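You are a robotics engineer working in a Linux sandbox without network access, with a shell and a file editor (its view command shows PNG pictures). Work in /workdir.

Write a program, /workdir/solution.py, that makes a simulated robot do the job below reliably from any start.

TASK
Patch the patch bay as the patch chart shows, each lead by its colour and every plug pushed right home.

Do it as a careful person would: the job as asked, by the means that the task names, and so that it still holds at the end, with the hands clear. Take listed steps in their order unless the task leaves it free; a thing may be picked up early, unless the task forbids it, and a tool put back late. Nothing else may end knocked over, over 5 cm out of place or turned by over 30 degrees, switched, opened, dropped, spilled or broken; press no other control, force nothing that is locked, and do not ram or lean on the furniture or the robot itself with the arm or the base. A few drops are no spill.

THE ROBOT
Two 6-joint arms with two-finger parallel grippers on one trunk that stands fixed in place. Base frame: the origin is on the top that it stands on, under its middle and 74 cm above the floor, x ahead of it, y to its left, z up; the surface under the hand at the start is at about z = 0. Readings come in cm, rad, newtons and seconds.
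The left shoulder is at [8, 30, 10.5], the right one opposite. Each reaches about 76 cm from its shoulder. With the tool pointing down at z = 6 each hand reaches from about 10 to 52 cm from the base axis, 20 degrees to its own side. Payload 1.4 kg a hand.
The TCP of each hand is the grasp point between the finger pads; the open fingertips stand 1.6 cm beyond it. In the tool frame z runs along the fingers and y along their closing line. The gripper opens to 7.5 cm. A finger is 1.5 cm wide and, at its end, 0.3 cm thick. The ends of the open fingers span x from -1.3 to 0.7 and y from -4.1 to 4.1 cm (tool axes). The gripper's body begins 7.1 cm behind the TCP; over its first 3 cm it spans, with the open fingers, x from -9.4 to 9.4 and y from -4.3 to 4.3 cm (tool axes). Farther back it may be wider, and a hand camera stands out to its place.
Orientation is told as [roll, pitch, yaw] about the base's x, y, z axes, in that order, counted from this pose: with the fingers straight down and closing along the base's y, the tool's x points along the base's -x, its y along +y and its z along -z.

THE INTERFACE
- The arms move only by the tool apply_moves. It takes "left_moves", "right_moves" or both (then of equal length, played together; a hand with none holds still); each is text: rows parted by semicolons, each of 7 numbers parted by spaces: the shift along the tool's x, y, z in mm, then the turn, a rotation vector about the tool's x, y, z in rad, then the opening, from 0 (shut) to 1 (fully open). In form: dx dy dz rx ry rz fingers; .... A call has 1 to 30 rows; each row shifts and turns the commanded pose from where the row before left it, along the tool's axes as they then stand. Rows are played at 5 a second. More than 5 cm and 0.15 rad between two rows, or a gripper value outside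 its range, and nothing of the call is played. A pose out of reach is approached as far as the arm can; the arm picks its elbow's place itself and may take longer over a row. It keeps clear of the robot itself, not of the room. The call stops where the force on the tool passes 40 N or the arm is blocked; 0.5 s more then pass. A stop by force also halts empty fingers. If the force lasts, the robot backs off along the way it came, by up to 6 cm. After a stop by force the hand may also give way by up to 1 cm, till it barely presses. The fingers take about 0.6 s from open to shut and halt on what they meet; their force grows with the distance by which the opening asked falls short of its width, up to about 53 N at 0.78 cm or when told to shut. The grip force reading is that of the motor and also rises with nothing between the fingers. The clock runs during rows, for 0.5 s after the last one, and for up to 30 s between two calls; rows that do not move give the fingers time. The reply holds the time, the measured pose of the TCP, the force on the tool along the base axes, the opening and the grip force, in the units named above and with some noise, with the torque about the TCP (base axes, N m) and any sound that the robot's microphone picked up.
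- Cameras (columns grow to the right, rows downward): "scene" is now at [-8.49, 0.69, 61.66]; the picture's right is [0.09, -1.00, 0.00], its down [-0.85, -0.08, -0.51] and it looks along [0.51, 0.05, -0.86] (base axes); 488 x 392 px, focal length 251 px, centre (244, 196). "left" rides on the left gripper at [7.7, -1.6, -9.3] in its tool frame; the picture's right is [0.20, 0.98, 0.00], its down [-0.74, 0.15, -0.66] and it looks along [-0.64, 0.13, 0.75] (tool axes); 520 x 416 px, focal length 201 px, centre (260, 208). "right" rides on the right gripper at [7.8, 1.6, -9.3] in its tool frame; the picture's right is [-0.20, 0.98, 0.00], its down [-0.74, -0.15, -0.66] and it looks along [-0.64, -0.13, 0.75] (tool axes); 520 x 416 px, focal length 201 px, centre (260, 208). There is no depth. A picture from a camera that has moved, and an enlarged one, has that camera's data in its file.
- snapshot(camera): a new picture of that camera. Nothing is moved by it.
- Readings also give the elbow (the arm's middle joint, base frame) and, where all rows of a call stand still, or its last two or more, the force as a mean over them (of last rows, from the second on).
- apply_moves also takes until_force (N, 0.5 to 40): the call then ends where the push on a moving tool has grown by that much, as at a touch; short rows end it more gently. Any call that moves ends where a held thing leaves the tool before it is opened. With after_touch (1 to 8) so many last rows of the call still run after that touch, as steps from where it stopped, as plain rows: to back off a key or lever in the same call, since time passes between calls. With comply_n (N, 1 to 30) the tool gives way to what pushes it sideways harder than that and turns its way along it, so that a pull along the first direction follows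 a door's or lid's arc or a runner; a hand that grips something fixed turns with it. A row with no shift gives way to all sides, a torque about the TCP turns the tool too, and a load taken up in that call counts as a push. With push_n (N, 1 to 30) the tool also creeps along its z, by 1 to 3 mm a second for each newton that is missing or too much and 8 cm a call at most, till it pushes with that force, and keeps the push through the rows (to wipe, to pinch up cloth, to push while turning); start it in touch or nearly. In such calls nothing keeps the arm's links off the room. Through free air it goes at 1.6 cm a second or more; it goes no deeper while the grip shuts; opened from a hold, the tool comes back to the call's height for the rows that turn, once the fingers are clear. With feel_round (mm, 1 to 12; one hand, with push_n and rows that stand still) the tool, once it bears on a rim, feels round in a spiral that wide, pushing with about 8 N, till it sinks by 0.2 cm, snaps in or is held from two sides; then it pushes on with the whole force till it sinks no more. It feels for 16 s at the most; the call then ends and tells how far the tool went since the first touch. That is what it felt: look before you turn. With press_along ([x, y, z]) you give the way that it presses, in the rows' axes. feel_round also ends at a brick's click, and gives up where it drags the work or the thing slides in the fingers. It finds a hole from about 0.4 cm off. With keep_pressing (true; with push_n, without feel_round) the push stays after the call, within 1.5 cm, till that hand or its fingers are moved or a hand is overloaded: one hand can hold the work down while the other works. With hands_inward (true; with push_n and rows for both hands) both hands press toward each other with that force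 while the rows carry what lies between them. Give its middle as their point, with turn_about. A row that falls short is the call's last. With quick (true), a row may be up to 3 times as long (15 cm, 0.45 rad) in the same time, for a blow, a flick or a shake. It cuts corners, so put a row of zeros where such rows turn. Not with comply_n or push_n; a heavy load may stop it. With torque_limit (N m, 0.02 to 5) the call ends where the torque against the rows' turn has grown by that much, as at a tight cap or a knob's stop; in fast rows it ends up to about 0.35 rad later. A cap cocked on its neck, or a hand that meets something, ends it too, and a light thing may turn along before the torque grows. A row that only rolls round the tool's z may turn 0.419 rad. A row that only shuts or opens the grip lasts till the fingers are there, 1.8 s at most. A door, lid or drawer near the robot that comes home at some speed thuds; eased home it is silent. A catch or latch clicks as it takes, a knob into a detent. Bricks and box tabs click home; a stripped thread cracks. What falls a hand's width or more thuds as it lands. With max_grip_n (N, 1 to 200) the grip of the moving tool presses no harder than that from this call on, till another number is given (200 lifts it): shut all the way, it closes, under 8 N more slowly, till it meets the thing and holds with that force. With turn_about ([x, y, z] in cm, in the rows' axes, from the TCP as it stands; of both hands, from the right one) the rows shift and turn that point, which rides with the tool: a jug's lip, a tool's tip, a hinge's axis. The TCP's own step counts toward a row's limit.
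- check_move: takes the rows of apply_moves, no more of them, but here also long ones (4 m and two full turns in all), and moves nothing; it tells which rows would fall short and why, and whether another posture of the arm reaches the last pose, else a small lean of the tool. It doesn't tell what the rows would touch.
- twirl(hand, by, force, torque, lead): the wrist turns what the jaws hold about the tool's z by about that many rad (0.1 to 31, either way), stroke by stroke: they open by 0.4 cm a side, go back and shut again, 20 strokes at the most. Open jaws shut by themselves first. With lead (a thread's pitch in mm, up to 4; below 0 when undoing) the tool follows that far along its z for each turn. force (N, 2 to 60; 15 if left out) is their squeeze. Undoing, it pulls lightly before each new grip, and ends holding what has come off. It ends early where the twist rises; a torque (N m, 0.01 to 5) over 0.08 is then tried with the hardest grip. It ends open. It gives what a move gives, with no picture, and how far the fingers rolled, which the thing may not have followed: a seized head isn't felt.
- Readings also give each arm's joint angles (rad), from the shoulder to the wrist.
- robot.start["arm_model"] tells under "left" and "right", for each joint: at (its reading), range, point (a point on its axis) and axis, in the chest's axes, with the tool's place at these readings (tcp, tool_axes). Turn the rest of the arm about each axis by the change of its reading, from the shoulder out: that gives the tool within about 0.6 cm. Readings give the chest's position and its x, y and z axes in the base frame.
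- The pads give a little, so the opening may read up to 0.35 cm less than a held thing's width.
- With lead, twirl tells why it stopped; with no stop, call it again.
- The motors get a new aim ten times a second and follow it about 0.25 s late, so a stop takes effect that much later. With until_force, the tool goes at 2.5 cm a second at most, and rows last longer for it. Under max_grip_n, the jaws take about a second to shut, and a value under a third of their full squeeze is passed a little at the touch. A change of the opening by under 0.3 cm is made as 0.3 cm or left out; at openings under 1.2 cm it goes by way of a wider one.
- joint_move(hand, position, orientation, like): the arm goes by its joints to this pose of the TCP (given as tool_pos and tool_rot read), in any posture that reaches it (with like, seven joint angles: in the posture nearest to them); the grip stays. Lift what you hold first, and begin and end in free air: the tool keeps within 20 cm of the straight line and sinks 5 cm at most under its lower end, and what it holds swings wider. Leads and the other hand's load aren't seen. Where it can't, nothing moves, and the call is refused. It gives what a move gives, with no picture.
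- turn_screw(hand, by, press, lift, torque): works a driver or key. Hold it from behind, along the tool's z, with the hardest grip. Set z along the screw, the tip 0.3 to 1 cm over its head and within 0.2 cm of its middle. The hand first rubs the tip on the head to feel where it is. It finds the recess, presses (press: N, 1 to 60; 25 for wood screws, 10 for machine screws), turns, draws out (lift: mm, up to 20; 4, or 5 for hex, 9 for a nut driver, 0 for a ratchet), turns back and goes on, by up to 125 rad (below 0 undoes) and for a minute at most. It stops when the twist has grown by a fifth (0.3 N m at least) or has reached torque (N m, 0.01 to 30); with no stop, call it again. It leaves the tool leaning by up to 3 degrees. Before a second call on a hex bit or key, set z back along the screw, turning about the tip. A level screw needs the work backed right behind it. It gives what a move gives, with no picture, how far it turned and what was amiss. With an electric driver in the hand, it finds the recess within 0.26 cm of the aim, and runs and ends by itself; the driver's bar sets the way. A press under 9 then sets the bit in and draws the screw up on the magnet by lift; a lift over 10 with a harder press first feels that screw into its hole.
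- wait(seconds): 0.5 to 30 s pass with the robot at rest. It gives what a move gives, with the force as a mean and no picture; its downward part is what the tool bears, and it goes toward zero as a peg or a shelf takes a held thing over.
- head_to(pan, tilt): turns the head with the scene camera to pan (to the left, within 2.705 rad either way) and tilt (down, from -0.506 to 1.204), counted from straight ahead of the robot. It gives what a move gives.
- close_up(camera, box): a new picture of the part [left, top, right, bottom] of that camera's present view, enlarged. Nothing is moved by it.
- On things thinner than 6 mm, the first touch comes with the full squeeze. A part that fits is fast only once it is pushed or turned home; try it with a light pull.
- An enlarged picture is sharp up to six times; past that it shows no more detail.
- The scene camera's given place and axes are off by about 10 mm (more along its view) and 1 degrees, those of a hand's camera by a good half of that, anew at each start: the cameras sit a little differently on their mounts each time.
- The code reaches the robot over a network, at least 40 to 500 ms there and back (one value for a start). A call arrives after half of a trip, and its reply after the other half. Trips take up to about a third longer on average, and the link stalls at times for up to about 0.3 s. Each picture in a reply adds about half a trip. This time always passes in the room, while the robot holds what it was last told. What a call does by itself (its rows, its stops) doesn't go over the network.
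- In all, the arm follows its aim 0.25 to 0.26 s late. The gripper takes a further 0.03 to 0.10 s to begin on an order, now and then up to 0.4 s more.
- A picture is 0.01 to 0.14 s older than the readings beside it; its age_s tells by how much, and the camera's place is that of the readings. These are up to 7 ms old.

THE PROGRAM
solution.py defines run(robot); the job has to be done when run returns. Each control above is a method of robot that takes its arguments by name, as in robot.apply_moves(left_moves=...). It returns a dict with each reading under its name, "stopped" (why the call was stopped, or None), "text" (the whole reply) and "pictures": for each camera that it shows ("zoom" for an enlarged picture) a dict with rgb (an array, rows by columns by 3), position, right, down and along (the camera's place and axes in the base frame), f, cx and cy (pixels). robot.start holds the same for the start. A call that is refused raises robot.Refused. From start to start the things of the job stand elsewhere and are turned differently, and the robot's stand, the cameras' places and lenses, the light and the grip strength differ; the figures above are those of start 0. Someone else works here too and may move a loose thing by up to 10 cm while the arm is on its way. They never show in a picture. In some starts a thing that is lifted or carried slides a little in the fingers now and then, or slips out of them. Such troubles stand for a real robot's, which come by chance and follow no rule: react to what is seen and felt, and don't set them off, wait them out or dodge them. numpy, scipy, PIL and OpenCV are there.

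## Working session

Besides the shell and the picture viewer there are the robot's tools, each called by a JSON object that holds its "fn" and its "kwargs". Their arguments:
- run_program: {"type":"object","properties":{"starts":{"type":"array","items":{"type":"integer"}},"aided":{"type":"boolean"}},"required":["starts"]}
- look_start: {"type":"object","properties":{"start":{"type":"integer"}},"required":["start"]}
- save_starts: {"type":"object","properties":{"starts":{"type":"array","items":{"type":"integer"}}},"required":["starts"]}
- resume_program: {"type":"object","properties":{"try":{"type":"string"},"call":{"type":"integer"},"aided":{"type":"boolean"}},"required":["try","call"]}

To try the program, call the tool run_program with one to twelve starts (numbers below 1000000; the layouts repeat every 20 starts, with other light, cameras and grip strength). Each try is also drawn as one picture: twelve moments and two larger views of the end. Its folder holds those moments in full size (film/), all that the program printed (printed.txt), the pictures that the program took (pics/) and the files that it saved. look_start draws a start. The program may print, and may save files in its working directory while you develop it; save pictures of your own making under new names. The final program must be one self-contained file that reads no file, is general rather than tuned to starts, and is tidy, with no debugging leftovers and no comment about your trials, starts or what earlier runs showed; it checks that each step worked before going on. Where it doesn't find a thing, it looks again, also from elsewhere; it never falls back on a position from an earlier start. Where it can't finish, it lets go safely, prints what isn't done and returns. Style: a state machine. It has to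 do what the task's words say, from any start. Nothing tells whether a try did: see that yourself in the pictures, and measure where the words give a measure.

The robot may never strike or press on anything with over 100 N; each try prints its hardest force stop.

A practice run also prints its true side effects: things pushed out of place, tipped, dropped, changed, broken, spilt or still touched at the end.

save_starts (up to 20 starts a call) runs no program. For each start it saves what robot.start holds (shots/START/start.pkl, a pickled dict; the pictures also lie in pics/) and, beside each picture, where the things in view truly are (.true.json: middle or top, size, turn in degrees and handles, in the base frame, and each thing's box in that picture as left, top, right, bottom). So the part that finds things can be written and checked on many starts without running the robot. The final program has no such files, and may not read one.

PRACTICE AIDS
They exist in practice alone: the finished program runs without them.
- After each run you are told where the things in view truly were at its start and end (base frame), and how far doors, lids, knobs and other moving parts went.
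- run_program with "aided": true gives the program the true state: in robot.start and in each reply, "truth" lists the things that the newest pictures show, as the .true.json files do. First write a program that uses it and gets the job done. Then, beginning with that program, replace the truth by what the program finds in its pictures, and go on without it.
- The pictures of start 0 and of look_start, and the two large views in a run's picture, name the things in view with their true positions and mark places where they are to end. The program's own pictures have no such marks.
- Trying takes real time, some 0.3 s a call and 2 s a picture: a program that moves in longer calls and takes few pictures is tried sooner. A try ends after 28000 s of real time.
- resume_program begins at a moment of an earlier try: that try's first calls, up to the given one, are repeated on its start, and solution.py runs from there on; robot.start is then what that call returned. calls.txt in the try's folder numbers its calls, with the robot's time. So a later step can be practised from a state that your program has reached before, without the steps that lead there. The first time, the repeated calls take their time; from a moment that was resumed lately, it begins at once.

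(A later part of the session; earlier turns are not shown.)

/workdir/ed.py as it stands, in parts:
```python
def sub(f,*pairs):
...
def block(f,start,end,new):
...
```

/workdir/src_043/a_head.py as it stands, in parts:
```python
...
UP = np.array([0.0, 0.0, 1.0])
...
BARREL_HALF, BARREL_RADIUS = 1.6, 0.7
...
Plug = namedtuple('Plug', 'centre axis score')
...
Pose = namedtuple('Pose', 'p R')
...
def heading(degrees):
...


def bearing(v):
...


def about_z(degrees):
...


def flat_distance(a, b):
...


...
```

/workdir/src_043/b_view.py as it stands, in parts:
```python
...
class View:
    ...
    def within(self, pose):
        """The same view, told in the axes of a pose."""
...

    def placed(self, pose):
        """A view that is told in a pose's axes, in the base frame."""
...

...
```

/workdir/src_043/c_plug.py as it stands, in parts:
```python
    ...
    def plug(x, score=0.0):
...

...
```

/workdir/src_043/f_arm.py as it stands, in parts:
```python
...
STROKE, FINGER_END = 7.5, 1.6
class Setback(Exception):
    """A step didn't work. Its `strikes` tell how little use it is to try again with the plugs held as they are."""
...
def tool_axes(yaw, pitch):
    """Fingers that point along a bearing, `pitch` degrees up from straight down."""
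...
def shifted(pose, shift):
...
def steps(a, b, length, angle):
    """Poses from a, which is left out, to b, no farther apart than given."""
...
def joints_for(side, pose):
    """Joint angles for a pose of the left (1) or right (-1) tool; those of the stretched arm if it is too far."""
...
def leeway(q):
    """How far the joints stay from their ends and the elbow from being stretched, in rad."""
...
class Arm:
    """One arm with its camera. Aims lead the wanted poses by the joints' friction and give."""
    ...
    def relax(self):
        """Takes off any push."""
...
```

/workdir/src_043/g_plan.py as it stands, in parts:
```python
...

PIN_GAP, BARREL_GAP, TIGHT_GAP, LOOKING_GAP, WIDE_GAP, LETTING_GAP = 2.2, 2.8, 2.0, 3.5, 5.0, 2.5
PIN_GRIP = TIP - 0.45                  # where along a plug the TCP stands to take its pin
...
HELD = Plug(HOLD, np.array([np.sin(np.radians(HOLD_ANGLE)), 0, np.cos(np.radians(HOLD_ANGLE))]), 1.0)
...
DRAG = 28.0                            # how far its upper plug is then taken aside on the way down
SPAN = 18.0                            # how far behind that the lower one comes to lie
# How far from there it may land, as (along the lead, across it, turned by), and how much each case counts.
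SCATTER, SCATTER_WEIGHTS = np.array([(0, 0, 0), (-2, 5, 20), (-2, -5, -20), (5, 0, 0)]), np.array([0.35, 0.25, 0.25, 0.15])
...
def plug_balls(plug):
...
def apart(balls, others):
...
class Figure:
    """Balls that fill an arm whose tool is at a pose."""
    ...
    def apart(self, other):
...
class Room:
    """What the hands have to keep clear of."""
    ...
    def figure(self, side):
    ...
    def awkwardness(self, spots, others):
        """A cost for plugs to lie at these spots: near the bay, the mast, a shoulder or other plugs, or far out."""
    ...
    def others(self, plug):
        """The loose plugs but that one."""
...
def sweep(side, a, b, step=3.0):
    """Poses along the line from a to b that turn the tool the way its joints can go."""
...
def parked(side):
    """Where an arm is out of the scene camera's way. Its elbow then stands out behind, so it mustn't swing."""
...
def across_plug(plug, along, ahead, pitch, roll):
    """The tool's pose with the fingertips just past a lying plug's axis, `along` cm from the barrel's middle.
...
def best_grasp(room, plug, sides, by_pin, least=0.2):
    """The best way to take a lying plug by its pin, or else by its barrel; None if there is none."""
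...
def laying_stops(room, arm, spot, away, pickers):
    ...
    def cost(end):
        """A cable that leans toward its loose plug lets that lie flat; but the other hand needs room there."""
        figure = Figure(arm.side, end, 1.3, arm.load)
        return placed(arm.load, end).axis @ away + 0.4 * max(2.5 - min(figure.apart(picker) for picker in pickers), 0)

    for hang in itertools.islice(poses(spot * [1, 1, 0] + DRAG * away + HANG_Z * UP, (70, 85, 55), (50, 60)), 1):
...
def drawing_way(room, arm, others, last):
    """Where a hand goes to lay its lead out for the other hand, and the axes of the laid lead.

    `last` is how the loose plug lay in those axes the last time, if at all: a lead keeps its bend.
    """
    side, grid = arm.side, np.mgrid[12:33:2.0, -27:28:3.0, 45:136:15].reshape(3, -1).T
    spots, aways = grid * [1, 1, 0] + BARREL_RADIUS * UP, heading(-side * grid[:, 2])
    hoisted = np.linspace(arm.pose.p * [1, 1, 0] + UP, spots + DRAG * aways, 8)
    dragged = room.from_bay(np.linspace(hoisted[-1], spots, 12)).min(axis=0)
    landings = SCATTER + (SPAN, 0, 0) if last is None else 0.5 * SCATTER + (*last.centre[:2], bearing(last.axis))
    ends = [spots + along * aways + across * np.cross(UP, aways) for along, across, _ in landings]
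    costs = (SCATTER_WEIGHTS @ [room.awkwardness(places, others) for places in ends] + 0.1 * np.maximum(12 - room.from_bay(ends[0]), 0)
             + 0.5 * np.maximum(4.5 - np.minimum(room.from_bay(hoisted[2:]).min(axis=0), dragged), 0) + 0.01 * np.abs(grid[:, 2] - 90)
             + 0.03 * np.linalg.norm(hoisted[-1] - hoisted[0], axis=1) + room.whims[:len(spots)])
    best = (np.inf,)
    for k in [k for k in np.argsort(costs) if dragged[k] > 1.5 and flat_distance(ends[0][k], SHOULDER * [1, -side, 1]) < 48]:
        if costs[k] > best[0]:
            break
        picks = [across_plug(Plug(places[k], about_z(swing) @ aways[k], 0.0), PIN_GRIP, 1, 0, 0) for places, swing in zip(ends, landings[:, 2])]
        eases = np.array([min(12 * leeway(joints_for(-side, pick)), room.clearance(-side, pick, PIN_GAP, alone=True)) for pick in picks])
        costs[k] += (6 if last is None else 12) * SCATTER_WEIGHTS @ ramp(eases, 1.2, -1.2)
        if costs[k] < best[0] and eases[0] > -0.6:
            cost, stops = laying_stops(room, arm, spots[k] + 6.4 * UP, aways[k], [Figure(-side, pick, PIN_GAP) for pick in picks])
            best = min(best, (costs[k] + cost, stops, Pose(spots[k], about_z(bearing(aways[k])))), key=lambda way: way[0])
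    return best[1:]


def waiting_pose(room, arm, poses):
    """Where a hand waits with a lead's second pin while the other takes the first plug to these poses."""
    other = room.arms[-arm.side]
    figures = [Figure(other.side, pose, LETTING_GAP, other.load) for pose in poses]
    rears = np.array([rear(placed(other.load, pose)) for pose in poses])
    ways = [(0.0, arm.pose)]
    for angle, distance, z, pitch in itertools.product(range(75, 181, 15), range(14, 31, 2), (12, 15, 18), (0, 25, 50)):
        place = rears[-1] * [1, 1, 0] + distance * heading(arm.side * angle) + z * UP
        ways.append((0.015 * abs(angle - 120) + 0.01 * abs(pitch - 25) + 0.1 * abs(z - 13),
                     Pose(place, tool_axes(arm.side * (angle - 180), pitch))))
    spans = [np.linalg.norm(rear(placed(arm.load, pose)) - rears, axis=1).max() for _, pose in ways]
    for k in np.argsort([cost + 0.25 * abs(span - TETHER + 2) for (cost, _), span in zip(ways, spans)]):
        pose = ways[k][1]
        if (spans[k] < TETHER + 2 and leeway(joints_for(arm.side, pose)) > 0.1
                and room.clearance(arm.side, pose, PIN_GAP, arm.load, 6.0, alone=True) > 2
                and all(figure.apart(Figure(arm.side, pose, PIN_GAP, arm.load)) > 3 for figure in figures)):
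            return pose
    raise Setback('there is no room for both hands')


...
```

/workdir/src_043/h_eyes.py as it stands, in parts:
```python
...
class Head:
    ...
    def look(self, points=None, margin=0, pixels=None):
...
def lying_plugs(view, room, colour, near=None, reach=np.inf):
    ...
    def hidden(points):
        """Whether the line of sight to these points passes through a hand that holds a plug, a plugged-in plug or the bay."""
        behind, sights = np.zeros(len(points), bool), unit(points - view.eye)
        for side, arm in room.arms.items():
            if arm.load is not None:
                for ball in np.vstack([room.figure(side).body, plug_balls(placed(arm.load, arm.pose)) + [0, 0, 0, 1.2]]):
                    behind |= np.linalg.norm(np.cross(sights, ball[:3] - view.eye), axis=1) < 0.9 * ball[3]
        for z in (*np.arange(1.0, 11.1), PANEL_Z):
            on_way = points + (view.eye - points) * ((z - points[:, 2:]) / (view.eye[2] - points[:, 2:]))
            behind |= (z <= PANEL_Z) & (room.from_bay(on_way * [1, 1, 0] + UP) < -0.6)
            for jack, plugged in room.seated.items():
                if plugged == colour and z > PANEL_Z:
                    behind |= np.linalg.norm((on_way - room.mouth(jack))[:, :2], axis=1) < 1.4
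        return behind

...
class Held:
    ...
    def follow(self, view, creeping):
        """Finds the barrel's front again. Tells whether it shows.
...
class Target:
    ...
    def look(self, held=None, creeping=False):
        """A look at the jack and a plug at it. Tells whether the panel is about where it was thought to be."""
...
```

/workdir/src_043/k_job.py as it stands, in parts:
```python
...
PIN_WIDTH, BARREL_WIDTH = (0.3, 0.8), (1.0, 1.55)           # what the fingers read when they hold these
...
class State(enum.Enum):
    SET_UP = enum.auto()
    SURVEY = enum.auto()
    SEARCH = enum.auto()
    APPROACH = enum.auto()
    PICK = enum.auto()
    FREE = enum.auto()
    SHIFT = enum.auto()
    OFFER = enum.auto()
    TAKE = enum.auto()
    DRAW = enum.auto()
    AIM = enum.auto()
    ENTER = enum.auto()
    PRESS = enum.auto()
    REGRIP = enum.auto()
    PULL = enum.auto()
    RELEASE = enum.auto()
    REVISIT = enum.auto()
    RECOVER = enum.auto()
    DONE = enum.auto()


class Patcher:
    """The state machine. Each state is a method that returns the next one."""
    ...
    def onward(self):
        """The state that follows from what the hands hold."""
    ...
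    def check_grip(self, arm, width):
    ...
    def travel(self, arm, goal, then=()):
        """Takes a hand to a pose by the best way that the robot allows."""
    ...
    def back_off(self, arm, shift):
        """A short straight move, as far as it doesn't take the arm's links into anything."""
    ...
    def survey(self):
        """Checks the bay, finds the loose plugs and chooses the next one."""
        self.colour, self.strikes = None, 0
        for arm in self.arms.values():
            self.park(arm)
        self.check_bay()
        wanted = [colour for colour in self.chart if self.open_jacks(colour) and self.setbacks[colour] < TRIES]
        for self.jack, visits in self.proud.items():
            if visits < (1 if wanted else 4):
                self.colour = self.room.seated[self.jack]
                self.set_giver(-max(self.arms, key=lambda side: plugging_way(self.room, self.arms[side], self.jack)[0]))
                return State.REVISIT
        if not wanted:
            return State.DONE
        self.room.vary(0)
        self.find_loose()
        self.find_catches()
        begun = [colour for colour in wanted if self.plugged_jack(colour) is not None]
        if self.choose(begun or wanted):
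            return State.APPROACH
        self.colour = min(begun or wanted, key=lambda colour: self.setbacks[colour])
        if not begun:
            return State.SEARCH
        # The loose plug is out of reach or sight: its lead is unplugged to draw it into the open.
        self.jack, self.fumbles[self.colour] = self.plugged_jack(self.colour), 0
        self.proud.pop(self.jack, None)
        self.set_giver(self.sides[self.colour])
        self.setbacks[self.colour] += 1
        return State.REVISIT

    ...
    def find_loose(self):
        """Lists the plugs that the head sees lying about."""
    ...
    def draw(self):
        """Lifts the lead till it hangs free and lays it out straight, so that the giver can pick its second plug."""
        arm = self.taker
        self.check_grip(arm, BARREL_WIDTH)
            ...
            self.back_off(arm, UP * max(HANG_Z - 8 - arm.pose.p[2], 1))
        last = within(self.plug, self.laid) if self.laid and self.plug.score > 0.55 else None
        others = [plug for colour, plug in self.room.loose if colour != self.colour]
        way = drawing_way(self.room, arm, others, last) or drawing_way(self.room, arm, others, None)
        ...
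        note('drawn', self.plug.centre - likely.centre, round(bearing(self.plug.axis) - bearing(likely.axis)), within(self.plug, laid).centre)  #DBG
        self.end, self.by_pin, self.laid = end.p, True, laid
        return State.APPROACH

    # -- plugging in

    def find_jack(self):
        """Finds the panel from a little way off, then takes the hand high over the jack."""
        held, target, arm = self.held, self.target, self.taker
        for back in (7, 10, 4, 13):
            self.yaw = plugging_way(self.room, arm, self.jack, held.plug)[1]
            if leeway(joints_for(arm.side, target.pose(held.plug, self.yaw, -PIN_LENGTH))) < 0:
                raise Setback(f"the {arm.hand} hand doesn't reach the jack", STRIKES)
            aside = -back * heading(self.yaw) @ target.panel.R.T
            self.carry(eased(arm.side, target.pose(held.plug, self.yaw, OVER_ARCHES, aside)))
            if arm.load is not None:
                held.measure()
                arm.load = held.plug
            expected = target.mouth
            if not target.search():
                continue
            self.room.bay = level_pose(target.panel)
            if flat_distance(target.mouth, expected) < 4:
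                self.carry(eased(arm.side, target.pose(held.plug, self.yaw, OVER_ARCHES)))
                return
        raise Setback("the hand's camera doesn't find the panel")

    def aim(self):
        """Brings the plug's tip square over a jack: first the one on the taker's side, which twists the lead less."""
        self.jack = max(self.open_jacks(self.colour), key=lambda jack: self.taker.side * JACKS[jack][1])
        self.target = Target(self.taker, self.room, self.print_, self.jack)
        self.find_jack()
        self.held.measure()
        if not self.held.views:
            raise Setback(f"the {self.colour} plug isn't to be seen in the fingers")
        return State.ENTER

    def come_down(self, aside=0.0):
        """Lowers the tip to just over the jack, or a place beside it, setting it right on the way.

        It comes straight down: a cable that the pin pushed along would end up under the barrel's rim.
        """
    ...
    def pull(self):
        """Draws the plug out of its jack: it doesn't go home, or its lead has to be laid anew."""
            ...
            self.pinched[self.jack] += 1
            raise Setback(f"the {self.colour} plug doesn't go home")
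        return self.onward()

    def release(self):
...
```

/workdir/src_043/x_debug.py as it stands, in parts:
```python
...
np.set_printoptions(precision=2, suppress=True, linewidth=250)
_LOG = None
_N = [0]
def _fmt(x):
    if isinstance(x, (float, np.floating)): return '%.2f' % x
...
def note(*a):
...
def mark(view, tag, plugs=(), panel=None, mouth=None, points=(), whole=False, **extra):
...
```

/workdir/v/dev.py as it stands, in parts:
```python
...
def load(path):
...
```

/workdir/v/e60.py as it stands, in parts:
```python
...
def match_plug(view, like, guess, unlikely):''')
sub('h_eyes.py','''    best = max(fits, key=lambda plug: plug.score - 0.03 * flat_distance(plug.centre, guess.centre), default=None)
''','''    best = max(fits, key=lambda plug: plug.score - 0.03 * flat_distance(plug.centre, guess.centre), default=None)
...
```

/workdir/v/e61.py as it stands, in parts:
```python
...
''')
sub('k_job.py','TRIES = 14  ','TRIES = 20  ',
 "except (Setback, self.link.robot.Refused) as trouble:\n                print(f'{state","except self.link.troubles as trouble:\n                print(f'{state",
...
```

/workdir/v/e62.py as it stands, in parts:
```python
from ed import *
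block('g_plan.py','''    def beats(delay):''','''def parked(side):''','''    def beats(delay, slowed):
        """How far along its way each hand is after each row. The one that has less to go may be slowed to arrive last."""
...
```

View /workdir/v/a.png

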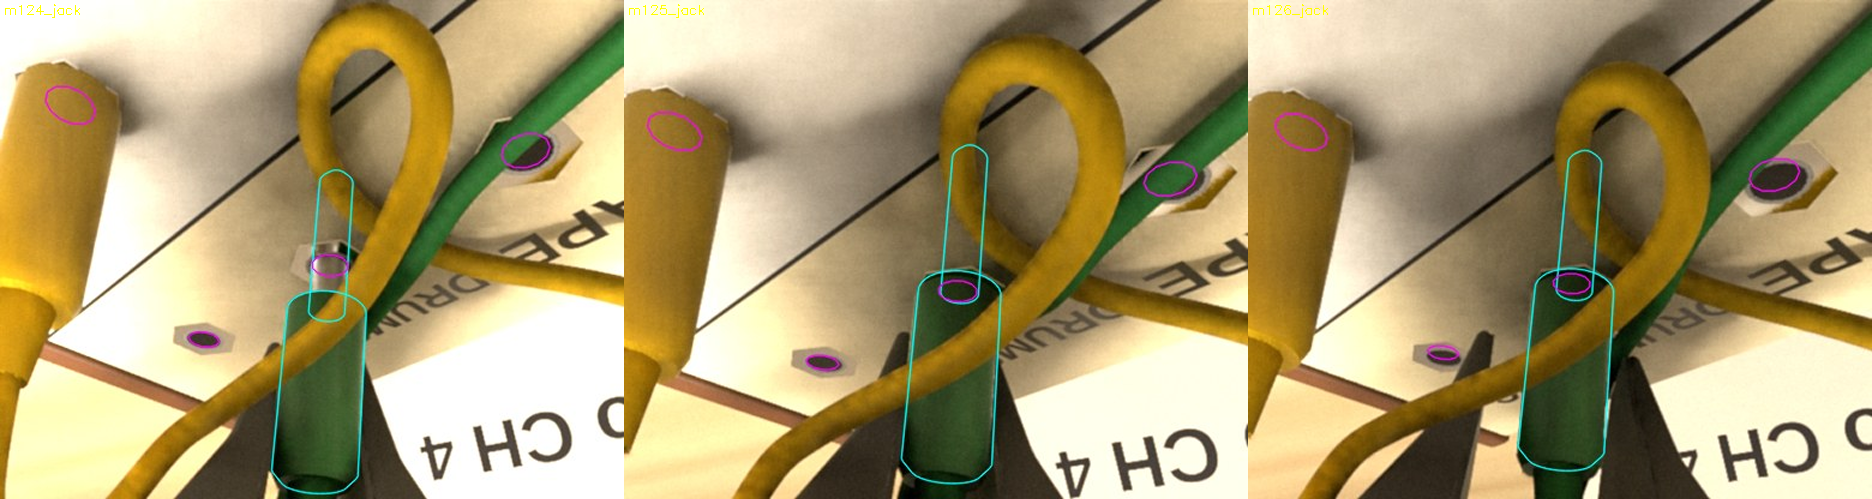

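```bash
cd /workdir && cat ed.py && cat > v/e70.py <<'E'
from ed import *
sub('g_plan.py',
"SPAN = 18.0                            # how far behind that the lower one comes to lie\n",
"SPAN = 18.0                            # how far behind that the lower one comes to lie\n"
"CRAMPED = 15.0                         # nearer than this, the hand that holds the upper one may be in the way\n",
"        if costs[k] < best[0] and eases[0] > -0.6:\n",
"        if costs[k] < best[0] and eases[0] > (-0.6 if last is None else 0.8):\n",
"def waiting_pose(room, arm, poses):\n",
'''def leaning_pose(room, arm, away):
    """Where a hand that has laid its lead out leans back, to uncover a loose plug that lies right by it."""
    for pitch, swing in itertools.product((62, 54, 45), (0, 15, -15, 30, -30)):
        pose = Pose(shifted(arm.pose, 1.5 * UP).p, tool_axes(bearing(away) + swing, pitch))
        if all(leeway(joints_for(arm.side, other)) > 0.06 and room.clearance(arm.side, other, 1.3, arm.load) > 1.2
               for other in sweep(arm.side, arm.pose, pose)):
            return pose
    return arm.pose


def stretching_way(room, arm, plug, away):
    """Poses in which a hand comes at a plug that lies right by the other hand, grips it anyhow, and has drawn it `away`."""
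    def clearance(pose):
        return min(room.clearance(arm.side, pose, CLAMP_GAP), 12 * leeway(joints_for(arm.side, pose)) - 0.5)

    ahead, grips = 1 if plug.axis @ away > 0 else -1, []
    for whim, (swing, pitch) in zip(room.whims, itertools.product((0, 20, -20), (5, 15, 25, 35))):
        grip = across_plug(Plug(plug.centre + (1.6 + 1.2 * ahead) * plug.axis, about_z(swing) @ plug.axis, 0.0), 0, ahead, pitch, 0)
        near = shifted(grip, 2 * UP - 5 * grip.R[:, 2])
        grips.append((min(clearance(grip), clearance(near), 2) - 0.015 * abs(swing) + whim, near, grip))
    merit, near, grip = max(grips, key=lambda way: way[0])
    held, lifted, holder = within(plug, grip), shifted(grip, 0.8 * UP), room.arms[-arm.side].pose.p * [1, 1, 0]
    pulls = []
    for distance, slant, swing in itertools.product((22, 19, 16), range(-40, 41, 10), (0, 25, -25)):
        spot, axis = holder + distance * about_z(slant) @ away + BARREL_RADIUS * UP, about_z(slant + swing) @ away * ahead
        axes = about_z(bearing(axis) - bearing(plug.axis)) @ grip.R
        cost = room.awkwardness(spot[None], room.others(plug))[0] + 0.02 * (abs(slant) + abs(swing)) - 0.4 * distance
        pulls.append((cost, Pose(spot + 0.8 * UP - axes @ held.centre, axes)))
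    for _, end in sorted(pulls, key=lambda pull: pull[0]) if merit > -1.2 else ():
        if min(clearance(pose) for pose in steps(lifted, end, 3, 0.2)) > min(clearance(lifted), 0.5) - 0.3:
            return near, grip, end
    raise Setback(f"the {arm.hand} hand can't get at the loose plug")


def waiting_pose(room, arm, poses):
''',
"PIN_GAP, BARREL_GAP, TIGHT_GAP, LOOKING_GAP, WIDE_GAP, LETTING_GAP = 2.2, 2.8, 2.0, 3.5, 5.0, 2.5",
"PIN_GAP, BARREL_GAP, TIGHT_GAP, LOOKING_GAP, CLAMP_GAP, WIDE_GAP, LETTING_GAP = 2.2, 2.8, 2.0, 3.5, 4.6, 5.0, 2.5",
"        return placed(arm.load, end).axis @ away + 0.4 * max(2.5 - min(figure.apart(picker) for picker in pickers), 0)\n",
"        return placed(arm.load, end).axis @ away + 0.4 * max(2.5 - min(figure.apart(picker) for picker in pickers), 0)\n")
sub('h_eyes.py',
"plug_balls(placed(arm.load, arm.pose)) + [0, 0, 0, 1.2]", "plug_balls(placed(arm.load, arm.pose))[3:] + [0, 0, 0, 1.2]")
sub('k_job.py',
"    DRAW = enum.auto()\n", "    DRAW = enum.auto()\n    STRETCH = enum.auto()\n",
"        last = within(self.plug, self.laid) if self.laid and self.plug.score > 0.55 else None\n",
"        known = self.laid and self.plug.score > 0.55 and flat_distance(self.plug.centre, self.laid.p) > CRAMPED\n"
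"        last = within(self.plug, self.laid) if known else None\n",
"""            raise Setback(f"the {self.colour} plug doesn't go home")
        return self.onward()
""","""            raise Setback(f"the {self.colour} plug doesn't go home")
        return State.DRAW
""")
block('k_job.py', "        self.find_loose()\n        self.plug = max([plug for colour, plug in self.room.loose if colour == self.colour]", "    # -- plugging in",
'''        self.end, self.by_pin, self.laid = end.p, True, laid
        if self.find_drawn(likely) or self.plug is likely:
            arm.follow(sweep(arm.side, arm.pose, leaning_pose(self.room, arm, laid.R[:, 0]), 1.5))
            if self.find_drawn(likely):
                return State.STRETCH
        return State.APPROACH

    def find_drawn(self, likely):
        """Finds the loose plug of the lead that is laid out. Tells whether the taker is too near for it to be picked."""
        self.find_loose()
        self.plug = max([plug for colour, plug in self.room.loose if colour == self.colour], default=likely,
                        key=lambda plug: plug.score - 0.02 * min(flat_distance(plug.centre, likely.centre), 8))
        note('drawn', self.plug.centre - likely.centre, round(bearing(self.plug.axis) - bearing(likely.axis)), within(self.plug, self.laid).centre)  #DBG
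        if FORCE_STRETCH and self.plug is not likely and flat_distance(self.plug.centre, self.laid.p) < CRAMPED: return True  #DBG
        return (flat_distance(self.plug.centre, self.laid.p) < CRAMPED
                and best_grasp(self.room, self.plug, [self.giver.side], True, 1.5) is None)

    def stretch(self):
        """Pulls the bend out of a lead that keeps its loose plug too near the taker, and leaves that plug farther off."""
        arm = self.giver
        near, grip, end = stretching_way(self.room, arm, self.plug, self.laid.R[:, 0])
        note('stretch', near.p, grip.p, grip.R[:, 2], end.p, end.R[:, 2], 'clear', self.room.clearance(arm.side, grip, CLAMP_GAP))  #DBG
        arm.opening = CLAMP_GAP / STROKE
        self.travel(arm, near)
        mark(arm.look().placed(arm.pose), 'clamp', [self.plug], whole=True)  #DBG
        arm.follow(steps(arm.pose, shifted(grip, UP), 1.0, 0.06) + steps(shifted(grip, UP), grip, 0.4, 0.06), free=False)
        arm.grip(0)
        mark(arm.look().placed(arm.pose), 'clamped', [self.plug], whole=True)  #DBG
        self.check_grip(arm, (PIN_WIDTH[0], CLAMP_GAP))
        arm.follow([shifted(grip, 0.8 * UP), *steps(shifted(grip, 0.8 * UP), end, 1.0, 0.06)], free=False)
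        arm.relax()
        mark(self.head.look(), 'stretched', whole=True)  #DBG
        arm.grip(LOOKING_GAP)
        self.plug = placed(within(self.plug, grip), shifted(arm.pose, -0.8 * UP))
        self.plug = Plug(np.array([*self.plug.centre[:2], BARREL_RADIUS]), heading(bearing(self.plug.axis)), 0.0)
        self.back_off(arm, 5 * UP)
        mark(self.head.look(), 'stretched', [self.plug], whole=True)  #DBG
        self.check_grip(self.taker, BARREL_WIDTH)
        return State.APPROACH

''')
sub('x_debug.py', "_LOG = None\n", "_LOG = None\nFORCE_STRETCH = False\n")
E
PYTHONPATH=. python3 v/e70.py && ./build.sh && sed -n '/def draw/,/def find_jack/p' src/k_job.py | head -40; cat v/dev.py
```

```text
def sub(f,*pairs):
    p='/workdir/src/'+f; s=open(p).read()
    for a,b in zip(pairs[::2],pairs[1::2]):
        assert s.count(a)==1,(f,s.count(a),a[:70])
        s=s.replace(a,b)
    open(p,'w').write(s)
def block(f,start,end,new):
    p='/workdir/src/'+f; s=open(p).read(); assert s.count(start)==1,(f,start,s.count(start))
    i=s.index(start); j=len(s) if end is None else s.index(end,i+1)
    open(p,'w').write(s[:i]+new+s[j:])
    def draw(self):
        """Lifts the lead till it hangs free and lays it out straight, so that the giver can pick its second plug."""
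        arm = self.taker
        self.check_grip(arm, BARREL_WIDTH)
        if self.room.from_bay(arm.pose.p * [1, 1, 0] + UP) < 2:
            self.back_off(arm, UP * max(HANG_Z - 8 - arm.pose.p[2], 1))
        known = self.laid and self.plug.score > 0.55 and flat_distance(self.plug.centre, self.laid.p) > CRAMPED
        last = within(self.plug, self.laid) if known else None
        others = [plug for colour, plug in self.room.loose if colour != self.colour]
        way = drawing_way(self.room, arm, others, last) or drawing_way(self.room, arm, others, None)
        if not way:
            return State.AIM
        (hang, low, end), laid = way
        likely = placed(last or Plug(SPAN * heading(0), heading(0), 0.0), laid)._replace(score=0.0)
        note('draw', hang.p, round(bearing(hang.R[:, 2])), end.p, round(bearing(-end.R[:, 0])), end.R[:, 2], 'likely', likely.centre, last is not None)  #DBG
        hoist = [arm.pose, *route(self.room, arm, arm.pose, hang)]
        hoist = [pose for a, b in zip(hoist, hoist[1:]) for pose in steps(a, b, 1.6, 0.12)]
        # It goes up in stages, so that a lead that is hooked somewhere is noticed before it drags the bay.
        for first in range(0, len(hoist), 8):
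            arm.follow(hoist[first:first + 8])
        arm.follow([hang] * 10)
        arm.follow(sweep(arm.side, hang, low, 1.5) + sweep(arm.side, low, end, 1.5))
        self.check_grip(arm, BARREL_WIDTH)
        self.end, self.by_pin, self.laid = end.p, True, laid
        if self.find_drawn(likely) or self.plug is likely:
            arm.follow(sweep(arm.side, arm.pose, leaning_pose(self.room, arm, laid.R[:, 0]), 1.5))
            if self.find_drawn(likely):
                return State.STRETCH
        return State.APPROACH

    def find_drawn(self, likely):
        """Finds the loose plug of the lead that is laid out. Tells whether the taker is too near for it to be picked."""
        self.find_loose()
        self.plug = max([plug for colour, plug in self.room.loose if colour == self.colour], default=likely,
                        key=lambda plug: plug.score - 0.02 * min(flat_distance(plug.centre, likely.centre), 8))
        note('drawn', self.plug.centre - likely.centre, round(bearing(self.plug.axis) - bearing(likely.axis)), within(self.plug, self.laid).centre)  #DBG
        if FORCE_STRETCH and self.plug is not likely and flat_distance(self.plug.centre, self.laid.p) < CRAMPED: return True  #DBG
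        return (flat_distance(self.plug.centre, self.laid.p) < CRAMPED
                and best_grasp(self.room, self.plug, [self.giver.side], True, 1.5) is None)

import glob,json,sys,time,pickle,os
for f in sorted(glob.glob('/workdir/src/[a-y]_*.py')): exec(compile(open(f).read(),f,'exec'))
np.set_printoptions(precision=2,suppress=True,linewidth=200)
def load(path):
    path=path[:-4] if path.endswith('.png') else path
    d=json.load(open(path+'.json')); d['rgb']=cv2.imread(path+'.png')[:,:,::-1].copy(); return d
def bgr(v,g=1.0): return np.clip(v.rgb[:,:,::-1]*g,0,255).astype(np.uint8).copy()
def ip(p): return tuple(int(round(x*16)) for x in p)
def draw(im,v,p,col=(255,255,0),txt=True):
    for pr in (BARREL,PIN):
        c,_=outline(v,pr,p.centre,p.axis); cv2.polylines(im,[np.round(c*16).astype(np.int32)],True,col,1,cv2.LINE_AA,4)
    if txt: cv2.putText(im,'%.2f'%p.score,tuple(int(x) for x in v.project(p.centre)+8),0,0.4,col,1)
def mont(ims,cols,out='/workdir/v/a.png',sc=1):
    H=max(i.shape[0] for i in ims); W=max(i.shape[1] for i in ims); rows=-(-len(ims)//cols); M=np.zeros((rows*H,cols*W,3),np.uint8)
    for k,i in enumerate(ims): M[k//cols*H:k//cols*H+i.shape[0],k%cols*W:k%cols*W+i.shape[1]]=i if i.ndim==3 else i[...,None]
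    cv2.imwrite(out,cv2.resize(M,None,fx=sc,fy=sc,interpolation=cv2.INTER_AREA))
def marked(path):
    d=pickle.load(open(glob.glob(path+'*.pkl')[0],'rb')); v=View(d,d['tone'])
    d['plugs']=[Plug(*p) for p in d['plugs']]; d['panel']=d['panel'] and Pose(*d['panel'])
    return v,d
```

```bash
cd /workdir && cat > v/t66.py <<'E'
exec(open('/workdir/v/dev.py').read())
note=mark=lambda *a,**k:None
class A:
    give=Arm.give
    def __init__(s,side,pose,gap,load): s.side,s.pose,s.gap,s.load,s.opening,s.hand=side,pose,gap,load,0,str(side)
for side,bay in((1,(37.3,3.3,12)),(1,(28.9,-2.4,-1.4)),(-1,(33,5,-10)),(-1,(27,0,15))):
    T=A(side,Pose(np.array([21,6.*side,13]),tool_axes(-85*side,30)),1.24,HELD); G=A(-side,parked(-side),2.5,None)
    room=Room({side:T,-side:G}); room.bay=Pose(np.array([*bay[:2],5.8]),about_z(bay[2])); room.edges=[(42.3,.02),(-90,0)]
    t=time.time(); (hang,low,end),laid=drawing_way(room,T,[],None); T.pose=end
    lean=leaning_pose(room,T,laid.R[:,0]); print('side',side,'bay',bay,'end',end.p,end.R[:,2],'away',round(bearing(laid.R[:,0])),'lean',lean.p,lean.R[:,2],'%.1fs'%(time.time()-t)); T.pose=lean
    for along,across,b in((0,0,0),(2,0,-8),(4.7,4.5,-8),(5,-5,-15),(7,-2,0),(6,2,150),(7,-8,-83),(9,0,0),(11.5,3,10),(13,0,0)):
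        plug=placed(Plug(np.array([along,across,0]),heading(b),1),laid); t=time.time()
        bg=best_grasp(room,plug,[-side],True,1.5)
        try:
            near,grip,e=stretching_way(room,G,plug,laid.R[:,0])
            print('  ',(along,across,b),'pick',bg is not None,'pitch',round(np.degrees(np.arccos(-grip.R[2,2]))),'clear %.1f'%room.clearance(-side,grip,CLAMP_GAP),'apart %.1f'%(2+Figure(-side,grip,CLAMP_GAP).apart(room.figure(side))),'end',within(placed(within(plug,grip),e),laid)[:2],'%.1fs'%(time.time()-t))
        except Setback as x: print('  ',(along,across,b),'pick',bg is not None,x)
E
python3 v/t66.py
```

```text
side 1 bay (37.3, 3.3, 12) end [24.   12.35  7.74] [ 0.   -0.71 -0.71] away -105 lean [24.   12.35  9.24] [-0.23 -0.85 -0.47] 1.7s
   (0, 0, 0) pick False the -1 hand can't get at the loose plug
   (2, 0, -8) pick False pitch 35 clear -0.0 apart 2.0 end (array([21.32,  3.73,  0.8 ]), array([0.98, 0.17, 0.  ])) 0.1s
   (4.7, 4.5, -8) pick False pitch 35 clear 0.6 apart 3.1 end (array([21.32,  3.73,  0.8 ]), array([0.98, 0.17, 0.  ])) 0.1s
   (5, -5, -15) pick False pitch 25 clear 1.7 apart 3.7 end (array([21.66, -0.09,  0.8 ]), array([1., 0., 0.])) 0.1s
   (7, -2, 0) pick False pitch 25 clear 2.7 apart 4.7 end (array([21.66, -0.09,  0.8 ]), array([ 1.,  0., -0.])) 0.1s
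   (6, 2, 150) pick False the -1 hand can't get at the loose plug
   (7, -8, -83) pick True the -1 hand can't get at the loose plug
   (9, 0, 0) pick True pitch 15 clear 2.4 apart 4.4 end (array([21.66, -0.09,  0.8 ]), array([1., 0., 0.])) 0.1s
   (11.5, 3, 10) pick True pitch 5 clear 2.5 apart 4.5 end (array([21.66, -0.09,  0.8 ]), array([ 1.,  0., -0.])) 0.1s
   (13, 0, 0) pick True pitch 5 clear 3.1 apart 5.1 end (array([21.66, -0.09,  0.8 ]), array([1., 0., 0.])) 0.1s
side 1 bay (28.9, -2.4, -1.4) end [20.   18.35  7.74] [ 0.   -0.71 -0.71] away -105 lean [20.   18.35  9.24] [-0.   -0.88 -0.47] 0.8s
   (0, 0, 0) pick False the -1 hand can't get at the loose plug
   (2, 0, -8) pick False pitch 35 clear -0.3 apart 1.7 end (array([21.66, -0.09,  0.8 ]), array([ 1., -0.,  0.])) 0.1s
   (4.7, 4.5, -8) pick False the -1 hand can't get at the loose plug
   (5, -5, -15) pick False pitch 35 clear 0.6 apart 4.3 end (array([21.66, -0.09,  0.8 ]), array([ 1.,  0., -0.])) 0.1s
   (7, -2, 0) pick False pitch 25 clear 2.5 apart 4.5 end (array([21.66, -0.09,  0.8 ]), array([ 1.,  0., -0.])) 0.1s
   (6, 2, 150) pick False the -1 hand can't get at the loose plug
   (7, -8, -83) pick True the -1 hand can't get at the loose plug
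   (9, 0, 0) pick False pitch 25 clear 1.5 apart 6.4 end (array([21.66, -0.09,  0.8 ]), array([ 1.,  0., -0.])) 0.1s
   (11.5, 3, 10) pick False pitch 35 clear -0.8 apart 9.5 end (array([21.66, -0.09,  0.8 ]), array([ 1.,  0., -0.])) 0.1s
   (13, 0, 0) pick True pitch 25 clear 2.4 apart 10.2 end (array([21.66, -0.09,  0.8 ]), array([ 1.,  0., -0.])) 0.1s
side -1 bay (33, 5, -10) end [16.   -9.35  7.74] [ 0.    0.71 -0.71] away 90 lean [16.   -9.35  9.24] [ 0.    0.88 -0.47] 0.3s
   (0, 0, 0) pick False the 1 hand can't get at the loose plug
   (2, 0, -8) pick False pitch 35 clear 0.0 apart 2.0 end (array([21.31, -3.82,  0.8 ]), array([ 0.98, -0.17,  0.  ])) 0.1s
   (4.7, 4.5, -8) pick False pitch 35 clear 0.5 apart 2.5 end (array([21.31, -3.82,  0.8 ]), array([ 0.98, -0.17, -0.  ])) 0.1s
   (5, -5, -15) pick False pitch 35 clear -0.5 apart 4.1 end (array([21.31, -3.82,  0.8 ]), array([ 0.98, -0.17, -0.  ])) 0.1s
   (7, -2, 0) pick False pitch 25 clear 2.7 apart 4.7 end (array([21.31, -3.82,  0.8 ]), array([ 0.98, -0.17, -0.  ])) 0.1s
   (6, 2, 150) pick False pitch 35 clear -0.9 apart 1.1 end (array([21.31, -3.82,  0.8 ]), array([-0.98,  0.17, -0.  ])) 0.0s
   (7, -8, -83) pick False the 1 hand can't get at the loose plug
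   (9, 0, 0) pick True pitch 15 clear 2.4 apart 4.4 end (array([21.31, -3.82,  0.8 ]), array([ 0.98, -0.17,  0.  ])) 0.1s
   (11.5, 3, 10) pick True pitch 5 clear 2.2 apart 4.2 end (array([21.31, -3.82,  0.8 ]), array([ 0.98, -0.17,  0.  ])) 0.1s
   (13, 0, 0) pick True pitch 5 clear 3.5 apart 5.5 end (array([21.31, -3.82,  0.8 ]), array([ 0.98, -0.17, -0.  ])) 0.1s
side -1 bay (27, 0, 15) end [ 21.85 -27.32   7.74] [ 0.3   0.64 -0.71] away 105 lean [ 21.85 -27.32   9.24] [ 0.18  0.68 -0.71] 1.1s
   (0, 0, 0) pick False the 1 hand can't get at the loose plug
   (2, 0, -8) pick False pitch 35 clear -1.0 apart 1.0 end (array([21.39,  4.05,  0.8 ]), array([0.98, 0.17, 0.  ])) 0.0s
   (4.7, 4.5, -8) pick False pitch 35 clear -0.2 apart 2.4 end (array([21.39,  4.05,  0.8 ]), array([ 0.97, -0.26,  0.  ])) 0.1s
   (5, -5, -15) pick False the 1 hand can't get at the loose plug
   (7, -2, 0) pick False pitch 35 clear -0.3 apart 4.3 end (array([21.39,  4.05,  0.8 ]), array([ 0.97, -0.26,  0.  ])) 0.1s
   (6, 2, 150) pick False pitch 35 clear -0.7 apart 1.3 end (array([21.39,  4.05,  0.8 ]), array([-0.97,  0.26,  0.  ])) 0.1s
   (7, -8, -83) pick False the 1 hand can't get at the loose plug
   (9, 0, 0) pick False pitch 25 clear 1.1 apart 4.2 end (array([21.39,  4.05,  0.8 ]), array([ 0.97, -0.26, -0.  ])) 0.1s
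   (11.5, 3, 10) pick False pitch 25 clear 2.8 apart 5.5 end (array([21.39,  4.05,  0.8 ]), array([ 0.98,  0.17, -0.  ])) 0.0s
   (13, 0, 0) pick False pitch 15 clear 1.1 apart 4.6 end (array([21.39,  4.05,  0.8 ]), array([ 0.97, -0.26,  0.  ])) 0.1s
```

```bash
cd /workdir && cat > v/e71.py <<'E'
from ed import *
sub('g_plan.py',
"""    def clearance(pose):
        return min(room.clearance(arm.side, pose, CLAMP_GAP), 12 * leeway(joints_for(arm.side, pose)) - 0.5)
""",
"""    def clearance(pose):
        return min(room.clearance(arm.side, pose, CLAMP_GAP, alone=True), 12 * leeway(joints_for(arm.side, pose)) - 0.5,
                   Figure(arm.side, pose, CLAMP_GAP).apart(room.figure(-arm.side)) + 1)
""",
"        grips.append((min(clearance(grip), clearance(near), 2) - 0.015 * abs(swing) + whim, near, grip))\n"
"    merit, near, grip = max(grips, key=lambda way: way[0])\n",
"        clear = min(clearance(grip), clearance(near), 2.5)\n"
"        if clear > 0:\n"
"            grips.append((clear - 0.015 * abs(swing) + whim, near, grip))\n"
"    if not grips:\n"
"        raise Setback(f\"the {arm.hand} hand can't get at the loose plug\")\n"
"    _, near, grip = max(grips, key=lambda way: way[0])\n",
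"key=lambda pull: pull[0]) if merit > -1.2 else ():", "key=lambda pull: pull[0]):",
"steps(lifted, end, 3, 0.2)) > min(clearance(lifted), 0.5) - 0.3:", "steps(lifted, end, 3, 0.2)) > 0:",
"""            return near, grip, end
    raise Setback(f"the {arm.hand} hand can't get at the loose plug")""",
"""            return near, grip, end
    raise Setback('there is no room to stretch the lead')""")
E
PYTHONPATH=. python3 v/e71.py && python3 v/t66.py | cut -c1-130; for s in 043_start128 043_start134 042_start123 043_start131 043_start133 043_start136 042_start121; do grep -m2 "scene bay" runs/$s/log.txt | tail -1; done; cat build.sh
```

```text
side 1 bay (37.3, 3.3, 12) end [24.   12.35  7.74] [ 0.   -0.71 -0.71] away -105 lean [24.   12.35  9.24] [-0.23 -0.85 -0.47] 1.8s
   (0, 0, 0) pick False the -1 hand can't get at the loose plug
   (2, 0, -8) pick False pitch 35 clear -0.0 apart 2.0 end (array([21.32,  3.73,  0.8 ]), array([0.98, 0.17, 0.  ])) 0.1s
   (4.7, 4.5, -8) pick False pitch 35 clear 0.6 apart 3.1 end (array([21.32,  3.73,  0.8 ]), array([0.98, 0.17, 0.  ])) 0.1s
   (5, -5, -15) pick False pitch 25 clear 1.7 apart 3.7 end (array([21.66, -0.09,  0.8 ]), array([1., 0., 0.])) 0.1s
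   (7, -2, 0) pick False pitch 25 clear 2.7 apart 4.7 end (array([21.66, -0.09,  0.8 ]), array([ 1.,  0., -0.])) 0.1s
   (6, 2, 150) pick False pitch 35 clear -0.9 apart 1.1 end (array([21.66, -0.09,  0.8 ]), array([-1., -0.,  0.])) 0.0s
   (7, -8, -83) pick True there is no room to stretch the lead
   (9, 0, 0) pick True pitch 15 clear 2.4 apart 4.4 end (array([21.66, -0.09,  0.8 ]), array([1., 0., 0.])) 0.1s
   (11.5, 3, 10) pick True pitch 5 clear 2.5 apart 4.5 end (array([21.66, -0.09,  0.8 ]), array([ 1.,  0., -0.])) 0.1s
   (13, 0, 0) pick True pitch 5 clear 3.1 apart 5.1 end (array([21.66, -0.09,  0.8 ]), array([1., 0., 0.])) 0.1s
side 1 bay (28.9, -2.4, -1.4) end [20.   18.35  7.74] [ 0.   -0.71 -0.71] away -105 lean [20.   18.35  9.24] [-0.   -0.88 -0.47] 0
   (0, 0, 0) pick False the -1 hand can't get at the loose plug
   (2, 0, -8) pick False pitch 35 clear -0.3 apart 1.7 end (array([21.66, -0.09,  0.8 ]), array([ 1., -0.,  0.])) 0.1s
   (4.7, 4.5, -8) pick False the -1 hand can't get at the loose plug
   (5, -5, -15) pick False pitch 25 clear 0.2 apart 2.2 end (array([21.66, -0.09,  0.8 ]), array([ 1., -0.,  0.])) 0.1s
   (7, -2, 0) pick False pitch 25 clear 2.5 apart 4.5 end (array([21.66, -0.09,  0.8 ]), array([ 1.,  0., -0.])) 0.1s
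   (6, 2, 150) pick False the -1 hand can't get at the loose plug
   (7, -8, -83) pick True there is no room to stretch the lead
   (9, 0, 0) pick False pitch 25 clear 1.5 apart 6.4 end (array([21.66, -0.09,  0.8 ]), array([ 1.,  0., -0.])) 0.1s
   (11.5, 3, 10) pick False the -1 hand can't get at the loose plug
   (13, 0, 0) pick True pitch 25 clear 2.4 apart 10.2 end (array([21.66, -0.09,  0.8 ]), array([ 1.,  0., -0.])) 0.1s
side -1 bay (33, 5, -10) end [16.   -9.35  7.74] [ 0.    0.71 -0.71] away 90 lean [16.   -9.35  9.24] [ 0.    0.88 -0.47] 0.3s
   (0, 0, 0) pick False the 1 hand can't get at the loose plug
   (2, 0, -8) pick False pitch 35 clear 0.0 apart 2.0 end (array([21.31, -3.82,  0.8 ]), array([ 0.98, -0.17,  0.  ])) 0.1s
   (4.7, 4.5, -8) pick False pitch 35 clear 0.5 apart 2.5 end (array([21.31, -3.82,  0.8 ]), array([ 0.98, -0.17, -0.  ])) 0.1s
   (5, -5, -15) pick False the 1 hand can't get at the loose plug
   (7, -2, 0) pick False pitch 25 clear 2.7 apart 4.7 end (array([21.31, -3.82,  0.8 ]), array([ 0.98, -0.17, -0.  ])) 0.1s
   (6, 2, 150) pick False pitch 35 clear -0.9 apart 1.1 end (array([21.31, -3.82,  0.8 ]), array([-0.82,  0.57, -0.  ])) 0.1s
   (7, -8, -83) pick False the 1 hand can't get at the loose plug
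   (9, 0, 0) pick True pitch 15 clear 2.4 apart 4.4 end (array([21.31, -3.82,  0.8 ]), array([ 0.98, -0.17,  0.  ])) 0.1s
   (11.5, 3, 10) pick True pitch 5 clear 2.2 apart 4.2 end (array([21.31, -3.82,  0.8 ]), array([ 0.98, -0.17,  0.  ])) 0.1s
   (13, 0, 0) pick True pitch 5 clear 3.5 apart 5.5 end (array([21.31, -3.82,  0.8 ]), array([ 0.98, -0.17, -0.  ])) 0.1s
side -1 bay (27, 0, 15) end [ 21.85 -27.32   7.74] [ 0.3   0.64 -0.71] away 105 lean [ 21.85 -27.32   9.24] [ 0.18  0.68 -0.71] 1.
   (0, 0, 0) pick False the 1 hand can't get at the loose plug
   (2, 0, -8) pick False the 1 hand can't get at the loose plug
   (4.7, 4.5, -8) pick False pitch 35 clear -0.5 apart 1.5 end (array([18.44,  3.53,  0.8 ]), array([ 0.98,  0.17, -0.  ])) 0.1s
   (5, -5, -15) pick False the 1 hand can't get at the loose plug
   (7, -2, 0) pick False the 1 hand can't get at the loose plug
   (6, 2, 150) pick False pitch 35 clear -0.7 apart 1.3 end (array([21.39,  4.05,  0.8 ]), array([-0.97,  0.26,  0.  ])) 0.1s
   (7, -8, -83) pick False the 1 hand can't get at the loose plug
   (9, 0, 0) pick False pitch 25 clear 1.1 apart 4.2 end (array([21.39,  4.05,  0.8 ]), array([ 0.98,  0.17, -0.  ])) 0.0s
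   (11.5, 3, 10) pick False pitch 25 clear 2.8 apart 5.5 end (array([21.39,  4.05,  0.8 ]), array([ 0.98,  0.17, -0.  ])) 0.1s
   (13, 0, 0) pick False pitch 15 clear 1.1 apart 4.6 end (array([21.39,  4.05,  0.8 ]), array([ 0.97, -0.26,  0.  ])) 0.1s
scene bay [37.35  3.28  5.8 ] 11.90 24.00
scene bay [33.38  0.41  5.8 ] 14.60 24.00
scene bay [37.94 -0.06  5.81] 11.50 23.70
scene bay [31.7   0.39  5.8 ] -16.40 23.80
scene bay [29.21  1.8   5.8 ] -1.30 23.70
scene bay [28.92 -2.44  5.8 ] -1.40 23.90
scene bay [37.46 -2.9   5.81] -6.60 23.70
#!/bin/bash
cd /workdir
if [ "$1" = final ]; then cat src/[a-k]_*.py | grep -v '#DBG' > solution.py; else cat src/[a-y]_*.py $1 > solution.py; fi
python -m pyflakes solution.py 2>/dev/null; python -c "import solution"
```

```bash
cd /workdir && grep -m2 "scene bay" runs/041_start108/log.txt | tail -1; cat > v/harness1.py <<'E'


FORCE_STRETCH = True
_CASES = [((37.35, 3.28, 11.9), ['green']), ((33.38, .41, 14.6), ['green']), ((37.94, -.06, 11.5), ['green']), ((31.7, .39, -16.4), ['blue']),
          ((29.21, 1.8, -1.3), ['white']), ((28.92, -2.44, -1.4), ['yellow']), ((37.46, -2.9, -6.6), ['green'])]
_set_up, _recover = Patcher.set_up, Patcher.recover
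def _only(self):
    state = _set_up(self)
    here = np.array([*self.room.bay.p[:2], bearing(self.room.bay.R[:, 0])])
    d, colours = min((np.abs(here - c).max(), col) for c, col in _CASES)
    colours = colours if d < 0.15 else ['red']
    self.chart = {c: self.chart[c] for c in colours}
    return state
def _short(self):
    state = _recover(self)
    return State.DONE if self.link.readings['clock'] > 400 else state
Patcher.set_up, Patcher.recover = _only, _short
E
./build.sh v/harness1.py
```

```text
scene bay [38.43  1.34  5.8 ] 12.00 23.70
```

```bash
cd /workdir && ls shots | head -30; ls shots/$(ls shots | head -1)/pics; python3 - <<'E'
import json,glob
f=sorted(glob.glob('/workdir/shots/*/pics/*scene*.true.json'))
print(len(f)); d=json.load(open(f[0])); print(str(d)[:900])
E
```

```text
0
1
10
11
12
13
14
15
16
17
18
19
2
3
4
5
6
7
8
9
000_left.json
000_left.png
000_left.true.json
000_right.json
000_right.png
000_right.true.json
000_scene.json
000_scene.png
000_scene.true.json
20
{'time_s': 0.0, 'things': [{'name': 'red lead', 'centre': [45.4, 23.0, 0.3], 'corners': [[39.1, 21.2, 0.7], [47.5, 17.0, 0.2], [49.9, 25.1, 0.2], [44.4, 28.5, 0.2]], 'top_z': 0.7, 'box': [171, 124, 210, 150]}, {'name': 'red plug', 'centre': [35.0, 24.9, 0.7], 'size': [1.4, 1.4, 7.2], 'yaw': -80.0, 'tilt': 90, 'foot_top_z': [0.0, 1.4], 'box': [173, 150, 179, 170]}, {'name': 'red plug', 'centre': [35.7, 20.6, 0.7], 'size': [1.4, 1.4, 7.2], 'yaw': -80.0, 'tilt': 90, 'foot_top_z': [0.0, 1.4], 'box': [188, 149, 193, 169]}, {'name': 'blue lead', 'centre': [33.9, 16.0, 0.3], 'corners': [[25.7, 17.6, 0.7], [38.7, 11.6, 0.2], [40.5, 14.4, 0.2], [27.6, 21.5, 0.7]], 'top_z': 0.7, 'box': [182, 150, 211, 188]}, {'name': 'blue plug', 'centre': [24.6, 23.0, 0.7], 'size': [1.4, 1.4, 7.2], 'yaw': -116.0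, 'tilt': 90, 'foot_top_z': [0.0, 1.4], 'box': [165, 180, 183, 200]}, {'name': 'blue plug', 'centre': [
```

```bash
cd /workdir && cat > v/t67.py <<'E'
import re
exec(open('/workdir/v/dev.py').read())
note=mark=lambda *a,**k:None
class A:
    give=Arm.give
    def __init__(s,side,pose,gap,load): s.side,s.pose,s.gap,s.load,s.opening,s.hand=side,pose,gap,load,0,str(side)
# first landings of past runs, mirrored to the left taker: along, across, turn; and how the hand was turned from `away`
L=[]
for d in sorted(glob.glob('runs/04[123]_*')):
    seen=set()
    for l in open(d+'/log.txt'):
        if l.startswith('===== DRAW'): col=l.split()[2]
        if l.startswith('draw '):
            g=re.findall(r'\[([^\]]*)\]',l); hang,end=(np.array(x.split(),float) for x in g[:2]); side=1 if end[1]>hang[1] else -1
            yaw=int(l.split(']')[2].split('[')[0]); rel=side*(yaw-bearing(end-hang))
        if l.startswith('drawn') and col not in seen:
            seen.add(col); v=np.array(re.findall(r'\[([^\]]*)\]',l)[-1].split(),float); t=int(l.split(']')[1].split('[')[0])
            if t or v[1]: L.append((v[0],side*v[1],side*((t+180)%360-180),rel))
L=np.array(L); print(len(L)); L=L[L[:,0]>13]; print(len(L),L.mean(0),L.std(0),np.corrcoef(L.T),flush=True)
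L=L[::2]
bays=[]
for k in range(20):
    t=[t for t in json.load(open(f'shots/{k}/pics/000_scene.true.json'))['things'] if 'bay' in t['name']][0]
    bays.append((*t['centre'][:2],(t['yaw']+45)%90-45))
V={'old':(SCATTER,SCATTER_WEIGHTS),
   'b':(np.array([(4,0,0),(4,6,22),(4,-6,-22),(-3,0,0)]),np.array([.4,.22,.22,.16])),
   'c':(np.array([(4,0,0),(5,5,20),(5,-5,-20),(-2,0,0)]),np.array([.3,.27,.27,.16]))}
for name,(SCATTER,SCATTER_WEIGHTS) in V.items():
    tot=[]
    for bay in bays:
        for side in (1,-1):
            T=A(side,Pose(np.array([21,6.*side,13]),tool_axes(-85*side,30)),1.24,HELD); G=A(-side,parked(-side),2.5,None)
            room=Room({side:T,-side:G}); room.bay=Pose(np.array([*bay[:2],5.8]),about_z(bay[2])); room.edges=[(45,.02),(-90,0)]
            way=drawing_way(room,T,[],None)
            if not way: tot.append(0); continue
            T.pose=way[0][2]
            tot.append(np.mean([best_grasp(room,placed(Plug(np.array([a,side*c,0]),heading(side*b),1),way[1]),[-side],True,0.3) is not None for a,c,b,_ in L]))
    print(name,'%.3f'%np.mean(tot),np.round(tot,2),flush=True)
E
nohup nice -n 19 python3 v/t67.py > v/t67.out 2>&1 &
sleep 20; cat v/t67.out
```

```text
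77
65 [  22.21    1.55   -1.23 -170.19] [ 3.07  4.03 18.79 15.74] [[1.   0.34 0.23 0.06]
 [0.34 1.   0.57 0.11]
 [0.23 0.57 1.   0.06]
 [0.06 0.11 0.06 1.  ]]
Traceback (most recent call last):
  File "/workdir/v/t67.py", line 23, in <module>
    t=[t for t in json.load(open(f'shots/{k}/pics/000_scene.true.json'))['things'] if 'bay' in t['name']][0]
      ~~~~~~~~~~~~~~~~~~~~~~~~~~~~~~~~~~~~~~~~~~~~~~~~~~~~~~~~~~~~~~~~~~~~~~~~~~~~~~~~~~~~~~~~~~~~~~~~~~~^^^
IndexError: list index out of range
```

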